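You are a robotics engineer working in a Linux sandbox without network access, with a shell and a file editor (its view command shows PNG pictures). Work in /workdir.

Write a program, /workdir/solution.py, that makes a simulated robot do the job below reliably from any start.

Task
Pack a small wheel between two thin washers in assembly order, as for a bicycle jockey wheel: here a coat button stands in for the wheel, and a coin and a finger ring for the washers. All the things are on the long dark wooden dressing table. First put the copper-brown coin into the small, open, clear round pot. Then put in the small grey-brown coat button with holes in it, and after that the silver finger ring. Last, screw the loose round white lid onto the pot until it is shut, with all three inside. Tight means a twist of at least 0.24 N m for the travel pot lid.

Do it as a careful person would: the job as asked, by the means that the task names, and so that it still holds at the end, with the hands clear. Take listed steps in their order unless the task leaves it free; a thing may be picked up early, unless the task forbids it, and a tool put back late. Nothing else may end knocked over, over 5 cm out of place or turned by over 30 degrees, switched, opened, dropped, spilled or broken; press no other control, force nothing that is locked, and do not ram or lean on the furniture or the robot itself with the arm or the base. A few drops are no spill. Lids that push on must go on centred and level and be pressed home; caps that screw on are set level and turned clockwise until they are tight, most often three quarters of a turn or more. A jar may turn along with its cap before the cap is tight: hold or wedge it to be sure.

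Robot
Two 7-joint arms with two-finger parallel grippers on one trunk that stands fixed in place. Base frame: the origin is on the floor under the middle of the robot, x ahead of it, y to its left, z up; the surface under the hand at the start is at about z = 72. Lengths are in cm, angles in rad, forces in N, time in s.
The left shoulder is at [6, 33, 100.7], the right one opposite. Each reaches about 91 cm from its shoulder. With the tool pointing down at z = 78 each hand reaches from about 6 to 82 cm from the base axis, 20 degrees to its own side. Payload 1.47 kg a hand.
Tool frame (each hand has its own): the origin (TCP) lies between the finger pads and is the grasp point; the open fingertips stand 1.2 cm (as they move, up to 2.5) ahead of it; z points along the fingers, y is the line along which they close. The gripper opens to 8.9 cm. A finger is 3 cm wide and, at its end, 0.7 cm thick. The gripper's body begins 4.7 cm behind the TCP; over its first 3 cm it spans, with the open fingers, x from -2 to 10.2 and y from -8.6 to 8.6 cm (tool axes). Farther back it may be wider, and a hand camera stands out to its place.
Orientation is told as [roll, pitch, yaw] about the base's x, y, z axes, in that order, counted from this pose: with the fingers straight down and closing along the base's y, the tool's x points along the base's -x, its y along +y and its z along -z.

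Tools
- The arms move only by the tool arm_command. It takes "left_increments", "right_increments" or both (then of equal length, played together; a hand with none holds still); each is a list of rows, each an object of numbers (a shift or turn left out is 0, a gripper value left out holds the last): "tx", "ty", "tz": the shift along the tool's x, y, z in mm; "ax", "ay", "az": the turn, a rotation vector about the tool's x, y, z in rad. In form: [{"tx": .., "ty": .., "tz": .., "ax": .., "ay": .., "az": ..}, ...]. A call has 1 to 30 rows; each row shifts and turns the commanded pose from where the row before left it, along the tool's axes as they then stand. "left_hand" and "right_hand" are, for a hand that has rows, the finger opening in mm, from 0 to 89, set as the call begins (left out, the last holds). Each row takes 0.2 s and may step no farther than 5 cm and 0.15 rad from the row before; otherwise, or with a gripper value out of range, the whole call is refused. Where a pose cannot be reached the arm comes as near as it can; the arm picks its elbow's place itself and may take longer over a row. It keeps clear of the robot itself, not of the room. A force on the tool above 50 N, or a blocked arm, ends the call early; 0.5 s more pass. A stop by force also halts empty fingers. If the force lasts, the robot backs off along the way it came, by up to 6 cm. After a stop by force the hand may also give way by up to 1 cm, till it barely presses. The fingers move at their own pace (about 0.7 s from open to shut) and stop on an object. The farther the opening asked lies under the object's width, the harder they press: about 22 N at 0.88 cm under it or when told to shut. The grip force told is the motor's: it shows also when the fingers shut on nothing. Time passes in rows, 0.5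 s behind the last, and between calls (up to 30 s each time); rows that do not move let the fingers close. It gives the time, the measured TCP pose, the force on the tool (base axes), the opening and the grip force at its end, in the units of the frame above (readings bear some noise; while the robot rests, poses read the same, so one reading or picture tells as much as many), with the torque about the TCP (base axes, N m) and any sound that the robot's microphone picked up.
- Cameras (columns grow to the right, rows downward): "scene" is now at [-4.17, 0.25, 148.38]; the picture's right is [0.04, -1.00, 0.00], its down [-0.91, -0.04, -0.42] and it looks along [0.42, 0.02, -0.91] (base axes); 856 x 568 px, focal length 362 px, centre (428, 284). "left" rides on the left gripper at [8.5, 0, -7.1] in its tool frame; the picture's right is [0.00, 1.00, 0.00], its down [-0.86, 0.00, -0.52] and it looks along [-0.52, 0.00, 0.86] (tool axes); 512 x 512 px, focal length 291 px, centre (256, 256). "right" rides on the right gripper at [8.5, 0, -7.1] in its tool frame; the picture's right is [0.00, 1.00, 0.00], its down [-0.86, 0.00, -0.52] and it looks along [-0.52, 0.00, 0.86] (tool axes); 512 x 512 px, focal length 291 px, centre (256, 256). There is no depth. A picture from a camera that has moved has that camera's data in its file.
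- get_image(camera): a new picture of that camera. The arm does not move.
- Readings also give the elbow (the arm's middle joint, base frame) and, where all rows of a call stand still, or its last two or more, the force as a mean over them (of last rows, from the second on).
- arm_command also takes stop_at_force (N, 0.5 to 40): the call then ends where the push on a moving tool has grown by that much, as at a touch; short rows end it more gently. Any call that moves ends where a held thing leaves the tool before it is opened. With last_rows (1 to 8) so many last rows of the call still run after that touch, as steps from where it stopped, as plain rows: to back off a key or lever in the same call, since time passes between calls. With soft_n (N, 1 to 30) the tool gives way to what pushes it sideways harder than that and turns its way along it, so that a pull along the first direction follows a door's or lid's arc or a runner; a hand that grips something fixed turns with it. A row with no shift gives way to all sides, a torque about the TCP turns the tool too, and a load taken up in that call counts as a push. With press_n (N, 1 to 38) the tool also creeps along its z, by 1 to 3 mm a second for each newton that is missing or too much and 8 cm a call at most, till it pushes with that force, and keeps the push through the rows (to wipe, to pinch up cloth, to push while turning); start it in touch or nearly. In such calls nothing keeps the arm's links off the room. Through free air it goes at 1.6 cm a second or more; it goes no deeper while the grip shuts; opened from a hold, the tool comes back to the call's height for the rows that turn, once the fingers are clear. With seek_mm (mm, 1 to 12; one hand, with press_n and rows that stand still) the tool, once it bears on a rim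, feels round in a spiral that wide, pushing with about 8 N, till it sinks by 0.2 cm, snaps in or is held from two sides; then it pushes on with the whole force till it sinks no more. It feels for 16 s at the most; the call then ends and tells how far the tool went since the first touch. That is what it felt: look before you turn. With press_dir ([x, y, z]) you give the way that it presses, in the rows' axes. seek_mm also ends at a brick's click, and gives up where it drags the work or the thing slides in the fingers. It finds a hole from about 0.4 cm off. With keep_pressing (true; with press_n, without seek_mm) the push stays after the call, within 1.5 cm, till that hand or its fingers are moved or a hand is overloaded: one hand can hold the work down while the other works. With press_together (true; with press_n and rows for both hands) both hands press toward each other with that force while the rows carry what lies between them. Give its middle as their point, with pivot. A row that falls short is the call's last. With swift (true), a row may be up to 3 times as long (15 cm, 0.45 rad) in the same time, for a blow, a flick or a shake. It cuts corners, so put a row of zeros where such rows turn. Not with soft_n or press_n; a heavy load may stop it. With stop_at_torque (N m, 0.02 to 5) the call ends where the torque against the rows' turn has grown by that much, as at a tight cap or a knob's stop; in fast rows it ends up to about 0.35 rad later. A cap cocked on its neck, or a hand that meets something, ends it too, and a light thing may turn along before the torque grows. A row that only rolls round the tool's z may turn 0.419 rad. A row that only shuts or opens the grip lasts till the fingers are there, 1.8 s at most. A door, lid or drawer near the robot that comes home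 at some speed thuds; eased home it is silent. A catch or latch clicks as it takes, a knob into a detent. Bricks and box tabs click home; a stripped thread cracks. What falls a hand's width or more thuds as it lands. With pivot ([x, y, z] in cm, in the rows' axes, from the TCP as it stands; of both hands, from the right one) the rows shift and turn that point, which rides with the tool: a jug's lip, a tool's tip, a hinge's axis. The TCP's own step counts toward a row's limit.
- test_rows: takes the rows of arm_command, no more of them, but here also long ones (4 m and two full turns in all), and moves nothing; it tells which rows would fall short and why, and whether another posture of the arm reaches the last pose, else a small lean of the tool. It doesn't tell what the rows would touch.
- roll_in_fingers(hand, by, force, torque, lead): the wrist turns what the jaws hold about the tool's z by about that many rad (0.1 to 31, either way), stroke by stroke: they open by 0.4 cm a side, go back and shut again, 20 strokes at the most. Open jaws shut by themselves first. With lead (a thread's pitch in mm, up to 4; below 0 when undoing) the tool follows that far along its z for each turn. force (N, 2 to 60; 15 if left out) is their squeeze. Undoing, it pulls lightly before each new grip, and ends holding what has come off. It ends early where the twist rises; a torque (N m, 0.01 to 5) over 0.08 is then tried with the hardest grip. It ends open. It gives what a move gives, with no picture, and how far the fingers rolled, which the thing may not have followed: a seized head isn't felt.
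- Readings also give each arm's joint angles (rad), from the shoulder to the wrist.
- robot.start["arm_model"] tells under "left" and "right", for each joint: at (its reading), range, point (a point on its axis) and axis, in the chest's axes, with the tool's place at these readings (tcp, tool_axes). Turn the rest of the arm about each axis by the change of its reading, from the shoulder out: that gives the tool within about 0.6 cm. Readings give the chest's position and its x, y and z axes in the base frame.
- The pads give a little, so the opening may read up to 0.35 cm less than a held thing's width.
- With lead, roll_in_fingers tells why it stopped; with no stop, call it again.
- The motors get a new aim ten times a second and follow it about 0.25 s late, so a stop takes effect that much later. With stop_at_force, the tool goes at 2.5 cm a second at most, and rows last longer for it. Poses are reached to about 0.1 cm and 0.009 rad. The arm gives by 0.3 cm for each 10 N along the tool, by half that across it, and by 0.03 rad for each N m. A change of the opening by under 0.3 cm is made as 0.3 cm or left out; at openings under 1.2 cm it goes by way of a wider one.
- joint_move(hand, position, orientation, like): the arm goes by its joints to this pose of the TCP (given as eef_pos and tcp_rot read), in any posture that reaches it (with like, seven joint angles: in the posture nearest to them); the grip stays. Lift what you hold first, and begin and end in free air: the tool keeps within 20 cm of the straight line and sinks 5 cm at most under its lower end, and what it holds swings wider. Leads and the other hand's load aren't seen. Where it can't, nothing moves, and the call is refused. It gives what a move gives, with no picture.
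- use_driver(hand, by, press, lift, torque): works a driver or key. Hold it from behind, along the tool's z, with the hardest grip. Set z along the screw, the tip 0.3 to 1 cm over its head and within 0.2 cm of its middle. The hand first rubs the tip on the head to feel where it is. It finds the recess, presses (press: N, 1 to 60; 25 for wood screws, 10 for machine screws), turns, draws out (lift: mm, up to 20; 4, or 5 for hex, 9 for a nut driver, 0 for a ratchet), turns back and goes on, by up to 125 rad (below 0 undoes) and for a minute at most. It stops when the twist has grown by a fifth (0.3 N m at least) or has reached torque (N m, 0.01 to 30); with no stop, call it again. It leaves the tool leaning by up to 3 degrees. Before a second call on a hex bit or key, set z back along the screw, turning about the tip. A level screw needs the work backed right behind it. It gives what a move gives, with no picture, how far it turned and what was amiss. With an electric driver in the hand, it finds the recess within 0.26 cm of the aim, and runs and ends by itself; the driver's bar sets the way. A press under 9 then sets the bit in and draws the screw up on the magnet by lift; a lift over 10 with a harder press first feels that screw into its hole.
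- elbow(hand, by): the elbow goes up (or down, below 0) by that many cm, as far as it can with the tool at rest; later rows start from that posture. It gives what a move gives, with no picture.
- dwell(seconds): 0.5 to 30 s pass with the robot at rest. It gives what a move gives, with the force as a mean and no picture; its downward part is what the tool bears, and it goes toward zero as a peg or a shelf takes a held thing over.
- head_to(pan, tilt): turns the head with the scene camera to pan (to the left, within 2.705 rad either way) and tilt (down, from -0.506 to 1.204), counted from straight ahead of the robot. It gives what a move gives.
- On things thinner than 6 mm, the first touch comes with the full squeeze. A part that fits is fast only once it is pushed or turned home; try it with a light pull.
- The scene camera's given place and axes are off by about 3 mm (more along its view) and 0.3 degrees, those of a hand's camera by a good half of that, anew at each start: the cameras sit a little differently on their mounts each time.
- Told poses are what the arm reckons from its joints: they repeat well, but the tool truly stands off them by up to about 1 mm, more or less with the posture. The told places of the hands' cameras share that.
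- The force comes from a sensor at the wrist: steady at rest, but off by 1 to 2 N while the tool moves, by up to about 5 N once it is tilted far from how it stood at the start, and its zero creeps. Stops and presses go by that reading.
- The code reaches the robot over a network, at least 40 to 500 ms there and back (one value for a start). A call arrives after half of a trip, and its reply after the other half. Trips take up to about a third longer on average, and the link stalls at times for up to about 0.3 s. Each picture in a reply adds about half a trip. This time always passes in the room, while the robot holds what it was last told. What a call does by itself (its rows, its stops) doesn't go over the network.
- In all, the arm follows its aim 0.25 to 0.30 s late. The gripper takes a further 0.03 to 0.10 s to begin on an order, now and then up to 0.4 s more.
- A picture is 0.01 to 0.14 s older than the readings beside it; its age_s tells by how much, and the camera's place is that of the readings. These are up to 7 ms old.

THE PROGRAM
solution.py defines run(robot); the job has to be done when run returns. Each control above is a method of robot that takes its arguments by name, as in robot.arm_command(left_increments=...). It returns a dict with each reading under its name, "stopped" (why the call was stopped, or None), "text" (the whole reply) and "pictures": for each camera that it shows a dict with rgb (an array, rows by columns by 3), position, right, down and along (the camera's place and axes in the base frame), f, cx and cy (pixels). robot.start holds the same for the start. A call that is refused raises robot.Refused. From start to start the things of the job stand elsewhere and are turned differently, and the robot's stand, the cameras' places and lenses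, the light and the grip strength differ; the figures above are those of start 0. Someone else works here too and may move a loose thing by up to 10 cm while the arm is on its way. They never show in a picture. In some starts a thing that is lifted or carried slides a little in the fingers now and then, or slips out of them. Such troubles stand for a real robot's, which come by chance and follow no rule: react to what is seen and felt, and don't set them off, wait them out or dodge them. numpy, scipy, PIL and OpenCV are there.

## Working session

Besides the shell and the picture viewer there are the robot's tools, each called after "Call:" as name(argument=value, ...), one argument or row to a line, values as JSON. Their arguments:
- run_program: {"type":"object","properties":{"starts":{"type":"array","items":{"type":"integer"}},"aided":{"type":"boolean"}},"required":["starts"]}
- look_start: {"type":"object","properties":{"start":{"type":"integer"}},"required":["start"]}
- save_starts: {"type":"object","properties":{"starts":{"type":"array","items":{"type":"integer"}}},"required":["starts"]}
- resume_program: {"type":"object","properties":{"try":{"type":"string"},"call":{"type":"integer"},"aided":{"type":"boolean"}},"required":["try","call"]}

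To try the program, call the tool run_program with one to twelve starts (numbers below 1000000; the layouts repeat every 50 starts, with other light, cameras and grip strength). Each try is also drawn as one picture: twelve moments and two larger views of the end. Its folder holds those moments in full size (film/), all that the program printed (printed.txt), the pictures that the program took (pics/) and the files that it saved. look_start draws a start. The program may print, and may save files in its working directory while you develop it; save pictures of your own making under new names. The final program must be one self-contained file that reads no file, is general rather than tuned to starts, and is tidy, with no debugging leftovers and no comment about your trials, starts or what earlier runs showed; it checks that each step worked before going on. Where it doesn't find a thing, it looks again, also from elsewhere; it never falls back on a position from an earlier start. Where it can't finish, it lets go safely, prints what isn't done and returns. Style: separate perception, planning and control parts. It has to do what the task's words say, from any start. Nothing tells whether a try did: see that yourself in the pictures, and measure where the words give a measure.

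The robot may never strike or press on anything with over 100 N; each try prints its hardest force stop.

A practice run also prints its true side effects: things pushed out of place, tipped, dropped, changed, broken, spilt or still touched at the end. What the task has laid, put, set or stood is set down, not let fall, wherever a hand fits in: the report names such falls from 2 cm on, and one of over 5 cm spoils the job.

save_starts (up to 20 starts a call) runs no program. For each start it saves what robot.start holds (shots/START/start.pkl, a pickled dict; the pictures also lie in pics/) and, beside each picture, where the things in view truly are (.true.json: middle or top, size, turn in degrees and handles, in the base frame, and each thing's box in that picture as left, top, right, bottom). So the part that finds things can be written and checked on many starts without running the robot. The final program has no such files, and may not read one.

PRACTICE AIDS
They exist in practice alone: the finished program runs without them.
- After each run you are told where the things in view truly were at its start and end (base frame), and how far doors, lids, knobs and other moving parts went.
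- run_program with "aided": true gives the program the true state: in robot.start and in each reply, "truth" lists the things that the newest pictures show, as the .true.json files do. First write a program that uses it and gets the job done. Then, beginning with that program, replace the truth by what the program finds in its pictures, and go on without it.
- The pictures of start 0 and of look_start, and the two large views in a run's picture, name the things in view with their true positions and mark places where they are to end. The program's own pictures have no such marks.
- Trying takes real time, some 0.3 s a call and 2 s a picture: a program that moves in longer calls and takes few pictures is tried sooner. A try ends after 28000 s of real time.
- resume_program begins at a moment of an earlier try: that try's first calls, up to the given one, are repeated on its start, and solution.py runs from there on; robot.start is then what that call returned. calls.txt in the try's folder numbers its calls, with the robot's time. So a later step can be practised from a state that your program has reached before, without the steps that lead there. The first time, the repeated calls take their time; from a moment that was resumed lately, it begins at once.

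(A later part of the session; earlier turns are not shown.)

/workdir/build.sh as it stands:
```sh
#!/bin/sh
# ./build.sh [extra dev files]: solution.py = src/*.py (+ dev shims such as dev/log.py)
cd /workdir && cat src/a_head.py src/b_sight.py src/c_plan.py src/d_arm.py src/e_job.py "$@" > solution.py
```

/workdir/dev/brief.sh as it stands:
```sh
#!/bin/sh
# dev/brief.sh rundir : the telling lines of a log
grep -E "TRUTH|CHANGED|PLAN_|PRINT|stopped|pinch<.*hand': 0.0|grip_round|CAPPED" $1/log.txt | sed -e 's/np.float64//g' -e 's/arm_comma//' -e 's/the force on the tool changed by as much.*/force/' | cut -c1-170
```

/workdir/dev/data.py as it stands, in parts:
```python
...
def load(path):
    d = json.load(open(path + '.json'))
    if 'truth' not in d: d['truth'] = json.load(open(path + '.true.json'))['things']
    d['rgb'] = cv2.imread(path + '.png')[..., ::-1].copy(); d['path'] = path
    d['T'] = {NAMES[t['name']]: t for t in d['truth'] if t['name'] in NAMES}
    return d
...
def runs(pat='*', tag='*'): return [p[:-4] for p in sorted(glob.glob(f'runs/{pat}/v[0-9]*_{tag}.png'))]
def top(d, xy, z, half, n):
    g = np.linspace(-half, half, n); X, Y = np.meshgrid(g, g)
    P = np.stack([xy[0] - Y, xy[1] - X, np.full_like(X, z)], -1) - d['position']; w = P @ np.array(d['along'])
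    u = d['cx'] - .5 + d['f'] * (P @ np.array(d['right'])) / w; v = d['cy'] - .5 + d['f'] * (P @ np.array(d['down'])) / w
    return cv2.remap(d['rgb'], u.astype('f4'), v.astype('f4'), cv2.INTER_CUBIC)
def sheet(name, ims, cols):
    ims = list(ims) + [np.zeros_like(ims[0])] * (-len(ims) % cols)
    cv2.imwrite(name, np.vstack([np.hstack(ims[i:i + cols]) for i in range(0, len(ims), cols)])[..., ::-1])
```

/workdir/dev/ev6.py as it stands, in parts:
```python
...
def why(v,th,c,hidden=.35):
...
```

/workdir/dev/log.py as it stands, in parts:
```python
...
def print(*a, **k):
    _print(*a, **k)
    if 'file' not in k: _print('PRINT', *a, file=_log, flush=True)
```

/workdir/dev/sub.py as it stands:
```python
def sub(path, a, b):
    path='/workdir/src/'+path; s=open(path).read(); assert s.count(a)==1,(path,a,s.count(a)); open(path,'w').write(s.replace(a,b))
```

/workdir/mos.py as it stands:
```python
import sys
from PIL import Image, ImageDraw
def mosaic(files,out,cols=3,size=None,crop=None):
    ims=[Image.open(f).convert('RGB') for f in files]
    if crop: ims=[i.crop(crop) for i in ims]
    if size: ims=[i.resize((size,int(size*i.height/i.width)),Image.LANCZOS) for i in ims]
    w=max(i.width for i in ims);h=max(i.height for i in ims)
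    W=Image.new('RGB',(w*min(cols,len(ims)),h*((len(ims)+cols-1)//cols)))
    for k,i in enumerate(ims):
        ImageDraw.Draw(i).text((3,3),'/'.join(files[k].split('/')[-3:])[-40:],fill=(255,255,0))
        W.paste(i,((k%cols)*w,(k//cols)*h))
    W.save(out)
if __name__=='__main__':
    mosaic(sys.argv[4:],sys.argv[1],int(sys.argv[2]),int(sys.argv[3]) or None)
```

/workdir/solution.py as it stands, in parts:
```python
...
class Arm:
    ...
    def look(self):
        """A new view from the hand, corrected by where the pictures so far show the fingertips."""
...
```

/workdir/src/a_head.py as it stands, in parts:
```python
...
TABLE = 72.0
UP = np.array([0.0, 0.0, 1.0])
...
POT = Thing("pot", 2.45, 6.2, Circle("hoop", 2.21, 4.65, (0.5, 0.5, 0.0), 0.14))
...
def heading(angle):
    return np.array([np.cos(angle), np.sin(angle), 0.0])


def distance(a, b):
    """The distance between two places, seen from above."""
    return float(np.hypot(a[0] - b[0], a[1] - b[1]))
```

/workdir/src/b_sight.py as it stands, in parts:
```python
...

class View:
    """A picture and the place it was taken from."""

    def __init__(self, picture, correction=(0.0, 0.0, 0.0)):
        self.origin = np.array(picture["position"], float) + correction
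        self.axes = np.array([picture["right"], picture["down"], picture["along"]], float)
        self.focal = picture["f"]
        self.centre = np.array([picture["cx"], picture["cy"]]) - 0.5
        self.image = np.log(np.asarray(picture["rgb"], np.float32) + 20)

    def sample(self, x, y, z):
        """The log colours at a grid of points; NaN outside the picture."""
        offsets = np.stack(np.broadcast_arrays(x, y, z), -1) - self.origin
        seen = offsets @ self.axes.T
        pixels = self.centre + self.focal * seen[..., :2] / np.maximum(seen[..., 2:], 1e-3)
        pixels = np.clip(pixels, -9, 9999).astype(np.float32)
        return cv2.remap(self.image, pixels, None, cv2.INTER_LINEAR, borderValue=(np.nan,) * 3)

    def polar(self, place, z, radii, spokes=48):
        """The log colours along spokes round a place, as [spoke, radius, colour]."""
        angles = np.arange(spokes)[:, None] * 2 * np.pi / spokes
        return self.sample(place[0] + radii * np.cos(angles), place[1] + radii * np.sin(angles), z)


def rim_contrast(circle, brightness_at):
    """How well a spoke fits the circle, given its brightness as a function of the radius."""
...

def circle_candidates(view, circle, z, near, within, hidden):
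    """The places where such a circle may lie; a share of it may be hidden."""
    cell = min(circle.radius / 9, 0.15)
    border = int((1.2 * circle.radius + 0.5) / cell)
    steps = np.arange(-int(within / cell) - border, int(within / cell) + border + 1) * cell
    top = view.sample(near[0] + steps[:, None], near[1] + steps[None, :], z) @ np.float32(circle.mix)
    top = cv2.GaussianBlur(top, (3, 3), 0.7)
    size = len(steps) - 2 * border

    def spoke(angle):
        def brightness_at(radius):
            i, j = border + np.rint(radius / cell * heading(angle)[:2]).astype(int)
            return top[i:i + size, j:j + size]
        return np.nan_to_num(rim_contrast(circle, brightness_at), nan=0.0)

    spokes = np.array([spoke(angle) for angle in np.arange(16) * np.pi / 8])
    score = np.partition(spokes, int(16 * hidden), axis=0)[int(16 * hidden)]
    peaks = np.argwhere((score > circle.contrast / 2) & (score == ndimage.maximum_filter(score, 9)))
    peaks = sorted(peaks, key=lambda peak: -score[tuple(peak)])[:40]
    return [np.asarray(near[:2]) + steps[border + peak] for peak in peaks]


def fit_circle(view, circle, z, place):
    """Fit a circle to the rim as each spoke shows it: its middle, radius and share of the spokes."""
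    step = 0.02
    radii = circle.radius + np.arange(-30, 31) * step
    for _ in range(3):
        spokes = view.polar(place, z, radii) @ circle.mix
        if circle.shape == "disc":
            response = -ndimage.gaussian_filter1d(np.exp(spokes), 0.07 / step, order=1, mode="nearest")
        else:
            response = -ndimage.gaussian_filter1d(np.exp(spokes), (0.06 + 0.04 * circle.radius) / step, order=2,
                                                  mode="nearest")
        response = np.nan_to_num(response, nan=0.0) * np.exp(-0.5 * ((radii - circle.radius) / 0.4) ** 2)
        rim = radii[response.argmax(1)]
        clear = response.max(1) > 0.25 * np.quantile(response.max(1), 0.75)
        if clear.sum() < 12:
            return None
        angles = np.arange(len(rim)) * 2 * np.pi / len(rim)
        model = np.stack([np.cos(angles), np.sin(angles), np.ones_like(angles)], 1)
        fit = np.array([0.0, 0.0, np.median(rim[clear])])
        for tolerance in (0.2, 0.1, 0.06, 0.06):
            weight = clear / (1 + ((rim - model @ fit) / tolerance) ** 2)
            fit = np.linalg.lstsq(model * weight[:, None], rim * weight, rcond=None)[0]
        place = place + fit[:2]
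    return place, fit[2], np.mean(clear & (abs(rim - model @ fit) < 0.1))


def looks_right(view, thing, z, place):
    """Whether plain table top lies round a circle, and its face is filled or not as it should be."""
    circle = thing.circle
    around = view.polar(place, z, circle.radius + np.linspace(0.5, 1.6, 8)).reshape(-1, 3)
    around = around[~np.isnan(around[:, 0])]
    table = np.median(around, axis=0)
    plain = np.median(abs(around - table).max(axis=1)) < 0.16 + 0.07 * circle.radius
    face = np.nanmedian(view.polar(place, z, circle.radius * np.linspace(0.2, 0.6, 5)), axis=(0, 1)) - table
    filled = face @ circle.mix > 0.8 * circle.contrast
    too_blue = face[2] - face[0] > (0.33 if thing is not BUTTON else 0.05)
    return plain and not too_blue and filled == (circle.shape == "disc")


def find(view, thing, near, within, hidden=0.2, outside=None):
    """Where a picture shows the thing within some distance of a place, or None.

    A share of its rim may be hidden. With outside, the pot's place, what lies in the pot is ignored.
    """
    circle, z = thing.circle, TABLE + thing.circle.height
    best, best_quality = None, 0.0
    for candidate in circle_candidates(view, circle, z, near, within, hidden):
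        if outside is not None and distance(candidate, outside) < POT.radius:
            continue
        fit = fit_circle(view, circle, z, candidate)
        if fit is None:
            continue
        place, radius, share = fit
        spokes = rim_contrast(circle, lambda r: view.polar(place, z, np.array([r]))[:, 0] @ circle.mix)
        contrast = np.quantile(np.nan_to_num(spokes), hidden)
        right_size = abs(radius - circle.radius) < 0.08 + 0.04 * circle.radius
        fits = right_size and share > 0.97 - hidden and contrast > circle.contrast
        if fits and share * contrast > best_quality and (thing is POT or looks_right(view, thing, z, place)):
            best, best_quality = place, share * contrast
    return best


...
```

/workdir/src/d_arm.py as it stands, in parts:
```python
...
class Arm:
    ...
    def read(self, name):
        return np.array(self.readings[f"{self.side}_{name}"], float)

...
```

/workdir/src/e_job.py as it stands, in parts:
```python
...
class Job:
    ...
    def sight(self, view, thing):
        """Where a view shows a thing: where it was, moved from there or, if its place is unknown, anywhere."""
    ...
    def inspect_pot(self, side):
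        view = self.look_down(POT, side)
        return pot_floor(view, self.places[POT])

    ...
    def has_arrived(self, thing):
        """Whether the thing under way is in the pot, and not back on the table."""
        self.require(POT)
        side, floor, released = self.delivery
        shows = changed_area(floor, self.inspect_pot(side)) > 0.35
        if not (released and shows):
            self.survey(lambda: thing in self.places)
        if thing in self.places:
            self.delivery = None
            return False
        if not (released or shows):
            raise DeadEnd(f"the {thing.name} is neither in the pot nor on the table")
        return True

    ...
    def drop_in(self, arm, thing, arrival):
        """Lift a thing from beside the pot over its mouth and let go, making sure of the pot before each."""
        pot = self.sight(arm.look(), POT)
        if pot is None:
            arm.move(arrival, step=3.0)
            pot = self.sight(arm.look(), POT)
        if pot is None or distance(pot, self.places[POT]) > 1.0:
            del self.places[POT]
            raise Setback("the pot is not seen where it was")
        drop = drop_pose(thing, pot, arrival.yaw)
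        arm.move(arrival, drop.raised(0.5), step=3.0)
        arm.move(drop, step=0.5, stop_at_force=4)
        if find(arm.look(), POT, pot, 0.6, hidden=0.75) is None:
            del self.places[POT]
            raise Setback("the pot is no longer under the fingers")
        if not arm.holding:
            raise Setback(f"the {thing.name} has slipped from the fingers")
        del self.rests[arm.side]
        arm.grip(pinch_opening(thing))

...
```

```bash
cd /workdir && for s in 56 57 61 62 64; do echo == $s; ./dev/brief.sh runs/026_start$s | grep -vE "regrip|PLAN_|stopped in row.*force" | head -30; done
```

```text
== 56
44 pinch<_pinch2 l  1 {'left_hand': 0.0} [50.61, 17.5, 74.79] g2.4 F[-0.2, -0.1, 3.4] M-0.01  
   TRUTH coin [51.3, 17.2, 72.1] -> [51.2, 5.5, 72.9] tilt 1
   TRUTH coin [51.2, 5.5, 72.9] -> [53.3, 0.0, 79.1] tilt 1
    CHANGED_AREA 6.43
PRINT The coin is in the pot.
78 pinch<_pinch2 r  1 {'right_hand': 0.0} [51.62, -7.19, 74.83] g1.72 F[-1.2, -1.0, 1.9] M0.04  
   TRUTH button [52.3, -6.8, 72.2] -> [52.3, -5.3, 72.2] tilt 0
80 deliver<pack r  8  [52.25, -6.29, 75.67] g0.0 F[-1.3, -0.6, 0.9] M-0.12 stopped in row 8 (right hand): the held thing left the tool; the commanded  
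PRINT Setback in the step 'put the button into the pot': the right arm did not arrive (stopped in row 8 (right hand): the held thing left the tool)
    CHANGED_AREA 0.0
108 pinch<_pinch2 r  1 {'right_hand': 0.0} [52.08, -6.14, 74.82] g1.76 F[-1.3, -0.4, 3.4] M-0.11  
   TRUTH button [52.4, -5.4, 73.0] -> [53.3, 0.1, 79.1] tilt 0
   TRUTH button [53.3, 0.1, 78.7] -> [53.9, -0.7, 72.8] tilt 180
    CHANGED_AREA 2.76
PRINT The button is in the pot.
138 pinch<_pinch2 r  1 {'right_hand': 0.0} [52.33, -20.11, 74.79] g0.28 F[-0.7, -1.7, 0.9] M0.08  
   TRUTH ring [52.7, -19.3, 72.1] -> [52.5, -5.6, 72.9] tilt 1
   TRUTH ring [52.5, -5.6, 72.9] -> [53.3, 0.1, 79.1] tilt 0
   TRUTH ring [53.3, 0.0, 78.6] -> [53.4, -0.9, 73.1] tilt 3
    CHANGED_AREA 2.52
PRINT The ring is in the pot.
174 grip_round<hold_pot l  1 {'left_hand': 0.0} [52.86, 2.36, 74.93] g4.76 F[-0.6, 0.0, -0.2] M0.04  
191 grip_round<close_pot r  1 {'right_hand': 0.0} [59.93, -8.13, 74.76] g4.72 F[0.2, 0.2, -0.1] M0.0  
   TRUTH lid [59.9, -8.0, 72.8] -> [54.2, -5.8, 73.6] tilt 0
   TRUTH lid [54.2, -5.8, 73.6] -> [53.3, 0.1, 79.9] tilt 0
256 run_lid_down<close_pot r  11 {'stop_at_torque': 0.15} [53.33, 0.01, 80.09] g4.72 F[0.2, -0.1, 0.1] M-0.18 stopped in row 5 (right hand): the torque grew by the amount
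PRINT The lid is on: it went round by 250 degrees and took 0.40 N m.
     saw pot [53.24, 0.19] [-0.06, 0.09] CAPPED
     saw pot [53.24, 0.17] [-0.06, 0.07] CAPPED
PRINT The job is done.
== 57
36 pinch<_pinch2 l  1 {'left_hand': 0.0} [52.88, 19.56, 74.76] g2.35 F[-0.2, 1.3, 3.6] M-0.02  
   TRUTH coin [53.8, 19.7, 72.1] -> [50.7, 23.8, 72.9] tilt 0
   TRUTH coin [50.7, 23.7, 72.9] -> [54.2, 28.1, 79.1] tilt 0
   TRUTH coin [54.3, 28.1, 78.7] -> [53.5, 28.1, 72.5] tilt 0
    CHANGED_AREA 5.3
PRINT The coin is in the pot.
69 pinch<_pinch2 l  1 {'left_hand': 0.0} [49.51, -5.98, 74.83] g1.8 F[1.8, -0.4, 2.4] M-0.04  
   TRUTH button [50.2, -6.4, 72.2] -> [50.3, 23.5, 73.0] tilt 0
   TRUTH button [50.4, 23.5, 73.0] -> [54.0, 28.1, 79.2] tilt 0
   TRUTH button [54.0, 28.0, 78.7] -> [55.4, 28.3, 73.1] tilt 141
    CHANGED_AREA 2.01
PRINT The button is in the pot.
105 pinch<_pinch2 l  1 {'left_hand': 0.0} [50.76, -17.14, 74.79] g0.31 F[0.9, -1.0, 2.1] M0.05  
   TRUTH ring [51.8, -17.1, 72.1] -> [51.7, -5.8, 72.1] tilt 0
107 deliver<pack l  21  [51.13, 0.55, 75.61] g0.0 F[0.1, -0.3, 0.0] M0.03 stopped in row 11 (left hand): the held thing left the tool; the commanded  
PRINT Setback in the step 'put the ring into the pot': the left arm did not arrive (stopped in row 11 (left hand): the held thing left the tool)
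    CHANGED_AREA 0.0
145 pinch<_pinch2 l  1 {'left_hand': 0.0} [50.38, -6.38, 74.81] g0.27 F[0.0, -1.3, 1.7] M0.04  
   TRUTH ring [51.4, -6.0, 72.1] -> [51.5, -1.6, 72.1] tilt 0
147 deliver<pack l  16  [51.08, 4.84, 75.65] g0.0 F[0.3, -0.1, 0.3] M0.02 stopped in row 8 (left hand): the held thing left the tool; the commanded p 
PRINT Setback in the step 'put the ring into the pot': the left arm did not arrive (stopped in row 8 (left hand): the held thing left the tool)
    CHANGED_AREA 0.29
180 pinch<_pinch2 l  1 {'left_hand': 0.0} [50.38, -1.37, 74.84] g0.27 F[0.4, -1.4, 2.1] M-0.01  
   TRUTH ring [51.3, -1.7, 72.1] -> [51.5, 22.8, 72.9] tilt 0
   TRUTH ring [51.5, 22.8, 72.9] -> [54.2, 27.9, 79.1] tilt 0
    CHANGED_AREA 2.65
PRINT The ring is in the pot.
222 grip_round<hold_pot l  1 {'left_hand': 0.0} [52.96, 29.78, 74.96] g4.83 F[0.5, -1.2, -0.7] M0.02  
   TRUTH coin [53.5, 28.1, 72.5] -> [52.5, 15.4, 73.1] tilt 0
   TRUTH pot [54.2, 28.0, 75.1] -> [53.2, 15.3, 75.7] tilt 0
== 61
44 pinch<_pinch2 l  1 {'left_hand': 0.0} [45.56, 19.72, 74.86] g2.32 F[-1.6, 1.2, 4.4] M-0.06  
   TRUTH coin [46.5, 19.3, 72.1] -> [54.9, 13.2, 72.9] tilt 1
   TRUTH coin [54.9, 13.2, 72.9] -> [60.3, 11.0, 79.2] tilt 1
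    CHANGED_AREA 5.75
PRINT The coin is in the pot.
86 pinch<_pinch2 l  1 {'left_hand': 0.0} [44.39, -2.92, 74.84] g1.72 F[-0.9, 0.7, 2.8] M0.0  
   TRUTH button [45.0, -3.6, 72.2] -> [54.6, 9.6, 72.9] tilt 0
   TRUTH button [54.6, 9.6, 72.9] -> [60.2, 10.8, 79.2] tilt 0
   TRUTH button [60.2, 10.9, 78.7] -> [61.8, 11.2, 73.3] tilt 90
    CHANGED_AREA 1.52
PRINT The button is in the pot.
   TRUTH ring [46.5, -18.8, 72.1] -> [46.0, -18.9, 72.1] tilt 0
131 pinch<_pinch2 l  1 {'left_hand': 0.0} [45.18, -18.72, 74.8] g0.28 F[-0.7, 0.5, 2.9] M0.04  
   TRUTH ring [46.0, -18.9, 72.1] -> [46.8, -16.4, 72.1] tilt 0
133 deliver<pack l  16  [48.3, -10.05, 75.58] g0.0 F[-0.8, 0.4, -0.1] M-0.01 stopped in row 6 (left hand): the held thing left the tool; the commanded p 
PRINT Setback in the step 'put the ring into the pot': the left arm did not arrive (stopped in row 6 (left hand): the held thing left the tool)
    CHANGED_AREA 0.06
183 pinch<_pinch2 l  1 {'left_hand': 0.0} [45.69, -15.84, 74.74] g0.28 F[0.0, 0.0, 2.6] M0.05  
   TRUTH ring [46.4, -16.3, 72.1] -> [55.0, 8.5, 73.0] tilt 1
   TRUTH ring [55.0, 8.4, 73.0] -> [59.9, 10.6, 79.2] tilt 1
    CHANGED_AREA 1.98
PRINT The ring is in the pot.
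235 grip_round<hold_pot l  1 {'left_hand': 0.0} [59.64, 12.97, 74.92] g4.8 F[-0.5, 0.4, 0.7] M0.02  
   TRUTH coin [60.4, 10.8, 72.5] -> [59.4, 8.0, 73.1] tilt 180
   TRUTH pot [60.4, 10.7, 75.1] -> [59.5, 8.0, 75.7] tilt 0
   TRUTH button [61.8, 11.2, 73.3] -> [60.9, 7.9, 73.9] tilt 90
   TRUTH ring [60.0, 10.4, 72.7] -> [59.0, 7.6, 73.3] tilt 0
244 grip_round<carry_pot l  1 {'left_hand': 0.0} [58.62, 10.28, 74.93] g4.76 F[-0.4, 0.3, 0.5] M0.01  
267 grip_round<close_pot r  1 {'right_hand': 0.0} [54.92, -7.98, 74.8] g4.68 F[0.1, -0.6, -0.1] M0.0  
   TRUTH lid [54.9, -8.0, 72.8] -> [61.5, 2.3, 73.5] tilt 0
== 62
   TRUTH pot [65.9, 12.3, 75.1] -> [61.7, 12.4, 75.1] tilt 0
   TRUTH pot [61.7, 12.4, 75.1] -> [58.6, 12.5, 75.1] tilt 0
PRINT Setback in the step 'put the coin into the pot': the pot is not seen where it was
   TRUTH pot [58.6, 12.5, 75.1] -> [56.3, 12.5, 75.1] tilt 0
50 pinch<_pinch2 l  1 {'left_hand': 0.0} [55.73, 21.45, 74.85] g2.4 F[-0.9, -0.2, 3.2] M0.02  
   TRUTH coin [56.4, 21.4, 72.1] -> [56.4, 18.3, 72.9] tilt 1
   TRUTH coin [56.4, 18.3, 72.8] -> [56.4, 12.6, 79.1] tilt 1
   TRUTH coin [56.4, 12.5, 78.6] -> [56.1, 12.0, 73.6] tilt 90
    CHANGED_AREA 3.21
PRINT The coin is in the pot.
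89 pinch<_pinch2 l  1 {'left_hand': 0.0} [58.18, 1.27, 74.84] g1.8 F[-0.4, -0.7, 2.8] M0.01  
   TRUTH button [58.9, 1.2, 72.2] -> [53.3, 7.6, 73.0] tilt 0
   TRUTH button [53.3, 7.6, 73.0] -> [56.3, 12.4, 79.2] tilt 1
   TRUTH coin [56.1, 12.0, 73.6] -> [55.6, 12.1, 72.5] tilt 180
   TRUTH button [56.3, 12.4, 78.7] -> [57.4, 13.1, 72.9] tilt 159
    CHANGED_AREA 7.65
PRINT The button is in the pot.
132 pinch<_pinch2 r  1 {'right_hand': 0.0} [56.77, -13.17, 74.79] g0.28 F[0.4, -1.3, 1.7] M0.16  
   TRUTH ring [57.1, -12.3, 72.1] -> [56.2, 6.7, 73.0] tilt 1
   TRUTH ring [56.2, 6.8, 73.0] -> [56.3, 12.4, 79.2] tilt 1
    CHANGED_AREA 1.99
PRINT The ring is in the pot.
175 grip_round<hold_pot l  1 {'left_hand': 0.0} [55.45, 14.43, 74.92] g4.88 F[-0.4, 0.7, 0.3] M0.03  
196 grip_round<close_pot r  1 {'right_hand': 0.0} [65.14, -3.05, 74.8] g4.68 F[-0.1, -0.6, 0.3] M0.0  
   TRUTH lid [65.1, -3.0, 72.8] -> [58.7, 7.0, 73.5] tilt 0
   TRUTH lid [58.7, 7.0, 73.5] -> [56.4, 12.6, 79.9] tilt 0
212 seat_lid<close_pot r  2 {'press_n': 10, 'seek_mm': 4} [56.3, 12.4, 80.16] g4.68 F[0.8, 0.2, 0.7] M0.01 stopped in row 2 (right hand): it sank and bears again, or is h
281 run_lid_down<close_pot r  11 {'stop_at_torque': 0.15} [56.38, 12.5, 80.11] g4.68 F[-0.6, -0.4, -0.3] M-0.19 stopped in row 5 (right hand): the torque grew by the amou
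PRINT The lid is on: it went round by 251 degrees and took 0.40 N m.
     saw pot [56.3, 12.5] [0.0, -0.1] CAPPED
== 64
38 pinch<_pinch2 l  1 {'left_hand': 0.0} [48.04, 18.78, 74.85] g2.4 F[-0.2, -0.2, 2.7] M0.03  
   TRUTH coin [48.7, 18.6, 72.1] -> [52.5, 15.2, 72.8] tilt 0
   TRUTH coin [52.5, 15.2, 72.8] -> [57.2, 12.1, 79.1] tilt 1
    CHANGED_AREA 5.73
PRINT The coin is in the pot.
71 pinch<_pinch2 l  1 {'left_hand': 0.0} [46.92, -2.69, 74.84] g1.73 F[-0.6, 0.2, 2.9] M0.04  
   TRUTH button [47.5, -3.2, 72.2] -> [47.9, -2.4, 72.2] tilt 0
72 deliver<pack l  10  [48.1, 0.6, 75.59] g0.0 F[-0.4, -0.3, -0.1] M0.08 stopped in row 4 (left hand): the held thing left the tool; the commanded p 
PRINT Setback in the step 'put the button into the pot': the left arm did not arrive (stopped in row 4 (left hand): the held thing left the tool)
    CHANGED_AREA 0.0
106 pinch<_pinch2 l  1 {'left_hand': 0.0} [47.54, -1.73, 74.84] g1.76 F[-1.5, 0.3, 2.8] M0.02  
   TRUTH button [47.8, -2.4, 72.2] -> [51.9, 9.8, 72.9] tilt 0
   TRUTH button [51.9, 9.8, 73.0] -> [57.3, 12.0, 79.1] tilt 0
   TRUTH button [57.3, 12.0, 78.6] -> [57.8, 12.9, 72.8] tilt 167
    CHANGED_AREA 2.64
PRINT The button is in the pot.
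144 pinch<_pinch2 l  1 {'left_hand': 0.0} [45.74, -17.02, 74.85] g0.29 F[0.4, 0.3, 2.3] M0.03  
   TRUTH ring [46.5, -17.0, 72.1] -> [51.8, 9.6, 72.8] tilt 0
   TRUTH ring [51.8, 9.7, 72.8] -> [57.1, 11.9, 79.0] tilt 0
    CHANGED_AREA 2.32
PRINT The ring is in the pot.
189 grip_round<hold_pot l  1 {'left_hand': 0.0} [56.48, 14.12, 74.96] g4.83 F[-0.1, 0.1, 0.0] M0.02  
   TRUTH coin [57.0, 11.8, 72.5] -> [56.1, 10.7, 73.1] tilt 0
   TRUTH pot [57.3, 12.1, 75.1] -> [56.4, 10.9, 75.7] tilt 0
   TRUTH button [57.9, 13.1, 72.8] -> [57.0, 11.9, 73.4] tilt 178
   TRUTH ring [57.3, 11.9, 73.0] -> [56.4, 10.7, 73.6] tilt 17
197 grip_round<carry_pot l  1 {'left_hand': 0.0} [55.6, 12.94, 74.97] g4.8 F[0.1, 0.1, 0.0] M0.01  
216 grip_round<close_pot r  1 {'right_hand': 0.0} [55.01, -7.95, 74.81] g4.67 F[0.3, 0.1, 0.1] M0.01  
   TRUTH lid [55.0, -8.0, 72.8] -> [58.6, 5.3, 73.5] tilt 0
   TRUTH lid [58.6, 5.3, 73.5] -> [56.5, 10.9, 79.9] tilt 0
```

```bash
cd /workdir && python3 mos.py /tmp/m.png 4 400 runs/026_start54/v08*.png runs/026_start54/v16*.png runs/026_start54/v25*.png runs/026_start54/v34*.png; cat dev/ev6.py | head -40; cat dev/data.py
```

```text
import sys; sys.path.insert(0,'dev')
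from data import *
exec(open('src/a_head.py').read()+open('src/b_sight.py').read()); THINGS=CONTENTS+(POT,LID)
import warnings; warnings.simplefilter('ignore')
np.set_printoptions(precision=2,suppress=True,linewidth=200)
TH={t.name:t for t in THINGS}
def why(v,th,c,hidden=.35):
    circle=th.circle; z=TABLE+circle.height; o=[]
    cs=circle_candidates(v,circle,z,c[:2]+.7,2,hidden)
    for cand in [x for x in cs if distance(x,c)<.8][:2] or [c[:2]]:
        fit=fit_circle(v,circle,z,cand)
        if fit is None: o.append('nofit'); continue
        place,radius,share=fit
        sp=rim_contrast(circle, lambda r: v.polar(place, z, np.array([r]))[:, 0] @ circle.mix)
        o.append(f"n{len(cs)} e{(place-c[:2]).round(2)} r{radius:.2f} sh{share:.2f} c{np.quantile(np.nan_to_num(sp),hidden):.2f} lr{looks_right(v,th,z,place)}")
    return o
if __name__=='__main__':
  ims=[]
  for p in runs('015*'):
    d=load(p); v=View(d)
    if 'hold' in p or p[-2:]=='_l' or 'over_' in p: continue
    for k,t in d['T'].items():
        th=TH[k]; c=np.array(t['centre']); z=TABLE+th.circle.height
        if t['foot_top_z'][0]>72.1 or np.isnan(v.polar(c,z,np.array([th.radius*1.3]))).any() or distance(c,v.origin)>.55*(v.origin[2]-z): continue
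        s=find(v,th,c[:2]+.7,2,.35)
        if s is None or 'in_' in p and k=='pot': print(p[5:],k,s is not None,round(v.origin[2]-z),why(v,th,c))
        if 'in_' in p and k=='pot': ims.append(top(d,c,z,3.2,260))
  sheet('/tmp/m.png',ims,6)
import json, glob, numpy as np, cv2, os
NAMES = {'coin': 'coin', 'coat button': 'button', 'finger ring': 'ring', 'travel pot': 'pot', 'travel pot lid': 'lid'}
def load(path):
    d = json.load(open(path + '.json'))
    if 'truth' not in d: d['truth'] = json.load(open(path + '.true.json'))['things']
    d['rgb'] = cv2.imread(path + '.png')[..., ::-1].copy(); d['path'] = path
    d['T'] = {NAMES[t['name']]: t for t in d['truth'] if t['name'] in NAMES}
    return d
def starts(): return [p[:-4] for s in sorted(os.listdir('shots'), key=int) for p in sorted(glob.glob(f'shots/{s}/pics/000_*.png')) if 'scene' not in p]
def runs(pat='*', tag='*'): return [p[:-4] for p in sorted(glob.glob(f'runs/{pat}/v[0-9]*_{tag}.png'))]
def top(d, xy, z, half, n):
    g = np.linspace(-half, half, n); X, Y = np.meshgrid(g, g)
    P = np.stack([xy[0] - Y, xy[1] - X, np.full_like(X, z)], -1) - d['position']; w = P @ np.array(d['along'])
    u = d['cx'] - .5 + d['f'] * (P @ np.array(d['right'])) / w; v = d['cy'] - .5 + d['f'] * (P @ np.array(d['down'])) / w
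    return cv2.remap(d['rgb'], u.astype('f4'), v.astype('f4'), cv2.INTER_CUBIC)
def sheet(name, ims, cols):
    ims = list(ims) + [np.zeros_like(ims[0])] * (-len(ims) % cols)
    cv2.imwrite(name, np.vstack([np.hstack(ims[i:i + cols]) for i in range(0, len(ims), cols)])[..., ::-1])
```

View /tmp/m.png

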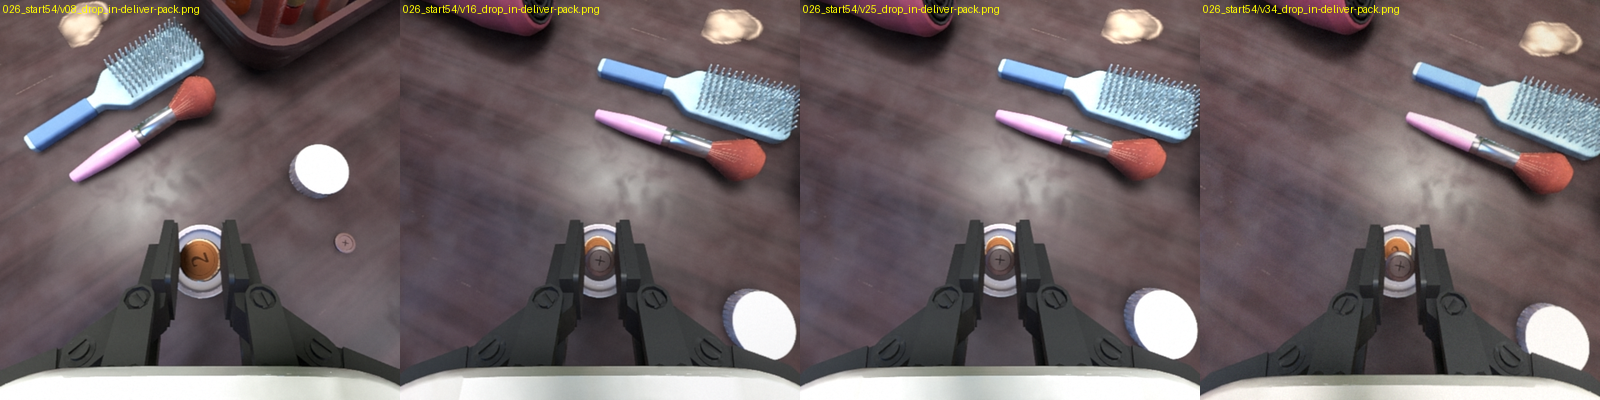

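```bash
cd /workdir && cat > dev/ev12.py <<'EOF'
import sys; sys.path.insert(0,'dev')
from data import *
exec(open('src/a_head.py').read()+open('src/b_sight.py').read())
import warnings; warnings.simplefilter('ignore')
def pairs(view, place):
    circle=POT.circle; best=0
    for shift in product((-0.3,-0.15,0,0.15,0.3),repeat=2):
        sp=np.nan_to_num(rim_contrast(circle, lambda r: view.polar(place+shift, TABLE+circle.height, np.array([r]))[:,0]@circle.mix))
        best=max(best,np.sort(np.minimum(sp[:24],sp[24:]))[-3])
    return best
pos=[];neg=[];neg2=[]
for p in runs('02[2-9]*','drop_in*'):
    d=load(p); v=View(d); tcp=np.array(d['tcp']); ax=np.array(d['axes'])
    if 'pot' not in d['T']: print('nopot',p); continue
    c=np.array(d['T']['pot']['centre'][:2]); corner=tcp+ax@np.array([-1.5,0,2.5])
    if distance(corner,c)<1.5:
        pos.append((round(pairs(v,c),2),d['gap'],find(v,POT,c,.6,hidden=.75) is not None,p[5:24]))
        for a in range(6): neg.append(round(pairs(v,c+1.2*heading(a)[:2]),2))
    else:
        v.origin=v.origin+(81.3-tcp[2])*UP; neg2.append(round(pairs(v,corner[:2]),2))
print(len(pos),sorted(pos)[:12]); print(sorted(neg)[-15:]); print(len(neg2),sorted(neg2)[-15:])
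EOF
python3 dev/ev12.py | sed 's/np.float..//g'
```

```text
51 [((0.1), 0.27, True, '023_start16/v25_dro'), ((0.1), 0.28, True, '023_start8/v28_drop'), ((0.12), 0.29, True, '023_start28/v27_dro'), ((0.12), 0.29, True, '026_start64/v29_dro'), ((0.16), 0.32, True, '023_start1/v23_drop'), ((0.17), 0.28, True, '026_start55/v24_dro'), ((0.19), 0.27, True, '026_start57/v37_dro'), ((0.22), 0.26, True, '026_start52/v24_dro'), ((0.22), 0.27, True, '023_start37/v24_dro'), ((0.32), 0.29, True, '026_start65/v24_dro'), ((0.32), 2.32, True, '026_start61/v07_dro'), ((0.38), 2.4, True, '023_start28/v07_dro')]
[(0.14), (0.14), (0.15), (0.15), (0.15), (0.15), (0.16), (0.16), (0.19), (0.21), (0.21), (0.22), (0.24), (0.36), (0.4)]
69 [(0.1), (0.1), (0.1), (0.11), (0.11), (0.11), (0.11), (0.12), (0.12), (0.13), (0.13), (0.13), (0.13), (0.18), (0.18)]
```

```bash
cd /workdir && cat > dev/ev13.py <<'EOF'
import sys; sys.path.insert(0,'dev')
from ev6 import *
for H in (.75,.8,.85):
  pos=[];neg=[];neg2=[]
  for p in runs('02[2-9]*','drop_in*'):
    d=load(p); v=View(d); tcp=np.array(d['tcp']); ax=np.array(d['axes'])
    c=np.array(d['T']['pot']['centre'][:2]); corner=tcp+ax@np.array([-1.5,0,2.5])
    if distance(corner,c)<1.5:
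        ok=[find(v,POT,c+.15*heading(a*2)[:2],.6,hidden=H) is not None for a in range(3)]; pos+=ok
        if not all(ok): print(H,p[5:25],ok,why(v,POT,c,H))
        for a in range(6): neg.append(find(v,POT,c+1.5*heading(a)[:2],.6,hidden=H) is not None)
    else:
        v.origin=v.origin+(81.3-tcp[2])*UP; neg2.append(find(v,POT,corner[:2],.6,hidden=H) is not None)
  print(H,sum(pos),len(pos),'neg',sum(neg),len(neg),sum(neg2),len(neg2))
EOF
python3 dev/ev13.py | sed 's/np.float..//g'
```

```text
0.75 026_start54/v16_drop [False, True, True] ['n2 e[0.43 0.11] r1.92 sh0.38 c0.05 lrFalse']
0.75 026_start54/v25_drop [False, False, True] ['n3 e[0.1 0. ] r2.22 sh0.33 c0.35 lrFalse']
0.75 026_start62/v18_drop [False, False, True] ['n2 e[0.07 0.02] r2.21 sh0.31 c0.54 lrFalse']
0.75 026_start63/v07_drop [False, True, False] ['n2 e[0.29 0.43] r2.10 sh0.21 c0.23 lrFalse']
0.75 026_start64/v21_drop [False, False, True] ['n6 e[ 0.28 -0.13] r2.23 sh0.33 c0.23 lrFalse']
0.75 144 153 neg 42 306 4 69
0.8 026_start54/v16_drop [False, True, True] ['n2 e[0.43 0.11] r1.92 sh0.38 c0.09 lrFalse']
0.8 026_start54/v25_drop [False, False, True] ['n3 e[0.1 0. ] r2.22 sh0.33 c0.38 lrFalse']
0.8 026_start62/v18_drop [False, True, True] ['n2 e[0.07 0.02] r2.21 sh0.31 c0.66 lrFalse']
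0.8 026_start64/v21_drop [False, True, True] ['n6 e[ 0.28 -0.13] r2.23 sh0.33 c0.35 lrFalse']
0.8 148 153 neg 102 306 12 69
0.85 023_start8/v28_drop_ [True, False, True] ['n9 e[ 0.04 -0.22] r2.20 sh0.31 c0.73 lrFalse']
0.85 026_start54/v16_drop [False, True, True] ['n3 e[0.43 0.11] r1.92 sh0.38 c0.10 lrFalse']
0.85 026_start54/v34_drop [True, True, False] ['n6 e[-0.23 -0.01] r2.21 sh0.40 c0.40 lrFalse']
0.85 026_start55/v16_drop [True, True, False] ['n4 e[-1.05 -0.01] r2.16 sh0.12 c0.50 lrTrue', 'n4 e[0.42 0.09] r2.25 sh0.15 c0.66 lrFalse']
0.85 149 153 neg 165 306 20 69
```

```bash
cd /workdir && cat > dev/ev12.py <<'EOF'
import sys; sys.path.insert(0,'dev')
from data import *
exec(open('src/a_head.py').read()+open('src/b_sight.py').read())
import warnings; warnings.simplefilter('ignore')
def stat(view, place):
    circle=POT.circle; best=np.zeros(3)
    for shift in product((-0.3,-0.15,0,0.15,0.3),repeat=2):
        sp=np.nan_to_num(rim_contrast(circle, lambda r: view.polar(place+shift, TABLE+circle.height, np.array([r]))[:,0]@circle.mix))
        best=np.maximum(best,np.quantile(sp,(.7,.75,.8)))
    return best
pos=[];neg=[];neg2=[];neg3=[];ims=[]
for p in runs('02[2-9]*','drop_in*'):
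    d=load(p); v=View(d); tcp=np.array(d['tcp']); ax=np.array(d['axes'])
    c=np.array(d['T']['pot']['centre'][:2]); corner=tcp+ax@np.array([-1.5,0,2.5])
    if distance(corner,c)<1.5:
        pos.append(stat(v,c+.07)); ims.append((pos[-1][1],top(d,c,76.65,4,200)))
        for a in range(6): neg.append(stat(v,c+1.2*heading(a)[:2])); neg3.append(stat(v,c+2.5*heading(a)[:2]))
    else:
        v.origin=v.origin+(81.3-tcp[2])*UP; neg2.append(stat(v,corner[:2]))
np.set_printoptions(precision=2,suppress=True)
print('pos',np.sort(pos,0)[:6].T)
for n in (neg,neg3,neg2): print(np.quantile(n,(.5,.8,.9,.97,1),axis=0).T)
sheet('/tmp/m.png',[i for _,i in sorted(ims,key=lambda t:t[0])[:14]],7)
EOF
python3 dev/ev12.py
```

```text
pos [[0.13 0.3  0.33 0.35 0.35 0.35]
 [0.2  0.36 0.36 0.37 0.39 0.43]
 [0.37 0.4  0.43 0.43 0.43 0.44]]
[[0.04 0.08 0.12 0.2  0.51]
 [0.07 0.15 0.21 0.33 0.56]
 [0.14 0.29 0.36 0.49 0.66]]
[[0.02 0.03 0.04 0.05 0.13]
 [0.03 0.05 0.06 0.09 0.21]
 [0.05 0.07 0.1  0.14 0.38]]
[[0.02 0.08 0.11 0.12 0.16]
 [0.03 0.11 0.13 0.14 0.17]
 [0.06 0.13 0.14 0.16 0.18]]
```

View /tmp/m.png

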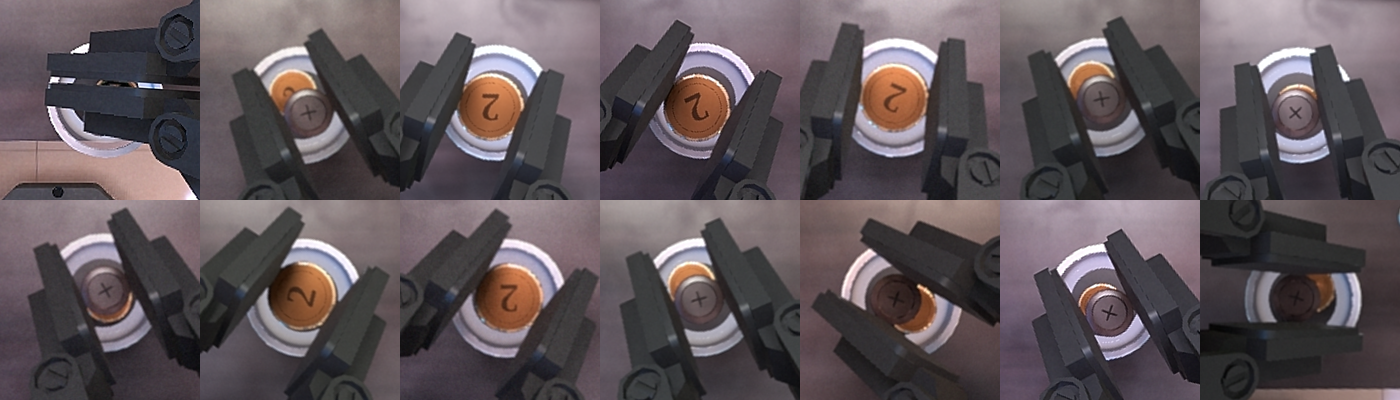

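```bash
cd /workdir && python3 - <<'EOF'
import sys; sys.path.insert(0,'dev')
from sub import sub
sub('b_sight.py','''class View:
    """A picture''','''HIDDEN = 0.2  # the share of a rim that may be out of sight


class View:
    """A picture''')
sub('b_sight.py','''def circle_candidates(view, circle, z, near, within, hidden):
    """The places where such a circle may lie; a share of it may be hidden."""
    cell = min(circle.radius / 9, 0.15)
''','''def spoke_contrasts(view, circle, place):
    z = TABLE + circle.height
    return np.nan_to_num(rim_contrast(circle, lambda r: view.polar(place, z, np.array([r]))[:, 0] @ circle.mix))


def circle_candidates(view, circle, near, within):
    """The places where such a circle may lie."""
    z, cell = TABLE + circle.height, min(circle.radius / 9, 0.15)
''')
sub('b_sight.py','np.partition(spokes, int(16 * hidden), axis=0)[int(16 * hidden)]','np.partition(spokes, int(16 * HIDDEN), axis=0)[int(16 * HIDDEN)]')
sub('b_sight.py','''def fit_circle(view, circle, z, place):
    """Fit a circle to the rim as each spoke shows it: its middle, radius and share of the spokes."""
    step = 0.02
''','''def fit_circle(view, circle, place):
    """Fit a circle to the rim as each spoke shows it: its middle, radius and share of the spokes."""
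    z, step = TABLE + circle.height, 0.02
''')
sub('b_sight.py','''def looks_right(view, thing, z, place):
    """Whether plain table top lies round a circle, and its face is filled or not as it should be."""
    circle = thing.circle
''','''def looks_right(view, thing, place):
    """Whether plain table top lies round a circle, and its face is filled or not as it should be."""
    circle, z = thing.circle, TABLE + thing.circle.height
''')
sub('b_sight.py','''def find(view, thing, near, within, hidden=0.2, outside=None):
    """Where a picture shows the thing within some distance of a place, or None.

    A share of its rim may be hidden. With outside, the pot's place, what lies in the pot is ignored.
    """
    circle, z = thing.circle, TABLE + thing.circle.height
    best, best_quality = None, 0.0
    for candidate in circle_candidates(view, circle, z, near, within, hidden):
        if outside is not None and distance(candidate, outside) < POT.radius:
            continue
        fit = fit_circle(view, circle, z, candidate)
        if fit is None:
            continue
        place, radius, share = fit
        spokes = rim_contrast(circle, lambda r: view.polar(place, z, np.array([r]))[:, 0] @ circle.mix)
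        contrast = np.quantile(np.nan_to_num(spokes), hidden)
        right_size = abs(radius - circle.radius) < 0.08 + 0.04 * circle.radius
        fits = right_size and share > 0.97 - hidden and contrast > circle.contrast
        if fits and share * contrast > best_quality and (thing is POT or looks_right(view, thing, z, place)):
            best, best_quality = place, share * contrast
    return best
''','''def find(view, thing, near, within, outside=None):
    """Where a picture shows the thing within some distance of a place, or None.

    With outside, the pot's place, what lies in the pot is ignored.
    """
    circle, best, best_quality = thing.circle, None, 0.0
    for candidate in circle_candidates(view, circle, near, within):
        if outside is not None and distance(candidate, outside) < POT.radius:
            continue
        fit = fit_circle(view, circle, candidate)
        if fit is None:
            continue
        place, radius, share = fit
        contrast = np.quantile(spoke_contrasts(view, circle, place), HIDDEN)
        right_size = abs(radius - circle.radius) < 0.08 + 0.04 * circle.radius
        fits = right_size and share > 0.97 - HIDDEN and contrast > circle.contrast
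        if fits and share * contrast > best_quality and (thing is POT or looks_right(view, thing, place)):
            best, best_quality = place, share * contrast
    return best


def shows_pot_rim(view, place):
    """Whether the pot stands at a place, judged by the short arcs of its rim that the fingers leave in sight."""
    shifts = product((-0.3, -0.15, 0.0, 0.15, 0.3), repeat=2)
    return any(np.quantile(spoke_contrasts(view, POT.circle, place + shift), 0.8) > 0.2 for shift in shifts)
''')
sub('e_job.py','if find(arm.look(), POT, pot, 0.6, hidden=0.75) is None:','if not shows_pot_rim(arm.look(), pot):')
sub('e_job.py','self.inspect_pot(side)) > 0.35','self.inspect_pot(side)) > 0.7')
EOF
./build.sh dev/log.py; python3 -m pyflakes solution.py 2>&1 | head; grep -h "CHANGED_AREA" runs/02[2-6]*/log.txt | awk '{print $2}' | sort -n | tr '\n' ' '
```

```text
python3.13: No module named pyflakes
0.0 0.0 0.0 0.0 0.0 0.0 0.01 0.03 0.03 0.06 0.09 0.29 0.31 1.41 1.52 1.57 1.75 1.97 1.98 1.99 2.01 2.05 2.13 2.27 2.29 2.31 2.32 2.36 2.37 2.45 2.46 2.51 2.52 2.63 2.64 2.65 2.65 2.68 2.7 2.75 2.76 2.79 2.8 2.81 2.83 2.89 2.89 2.9 2.94 3.05 3.21 3.51 3.74 4.05 4.09 4.64 5.03 5.3 5.35 5.36 5.54 5.56 5.64 5.72 5.73 5.75 5.77 5.77 5.78 5.83 5.87 5.93 5.93 5.95 6.11 6.12 6.14 6.43 7.33 7.65 
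```

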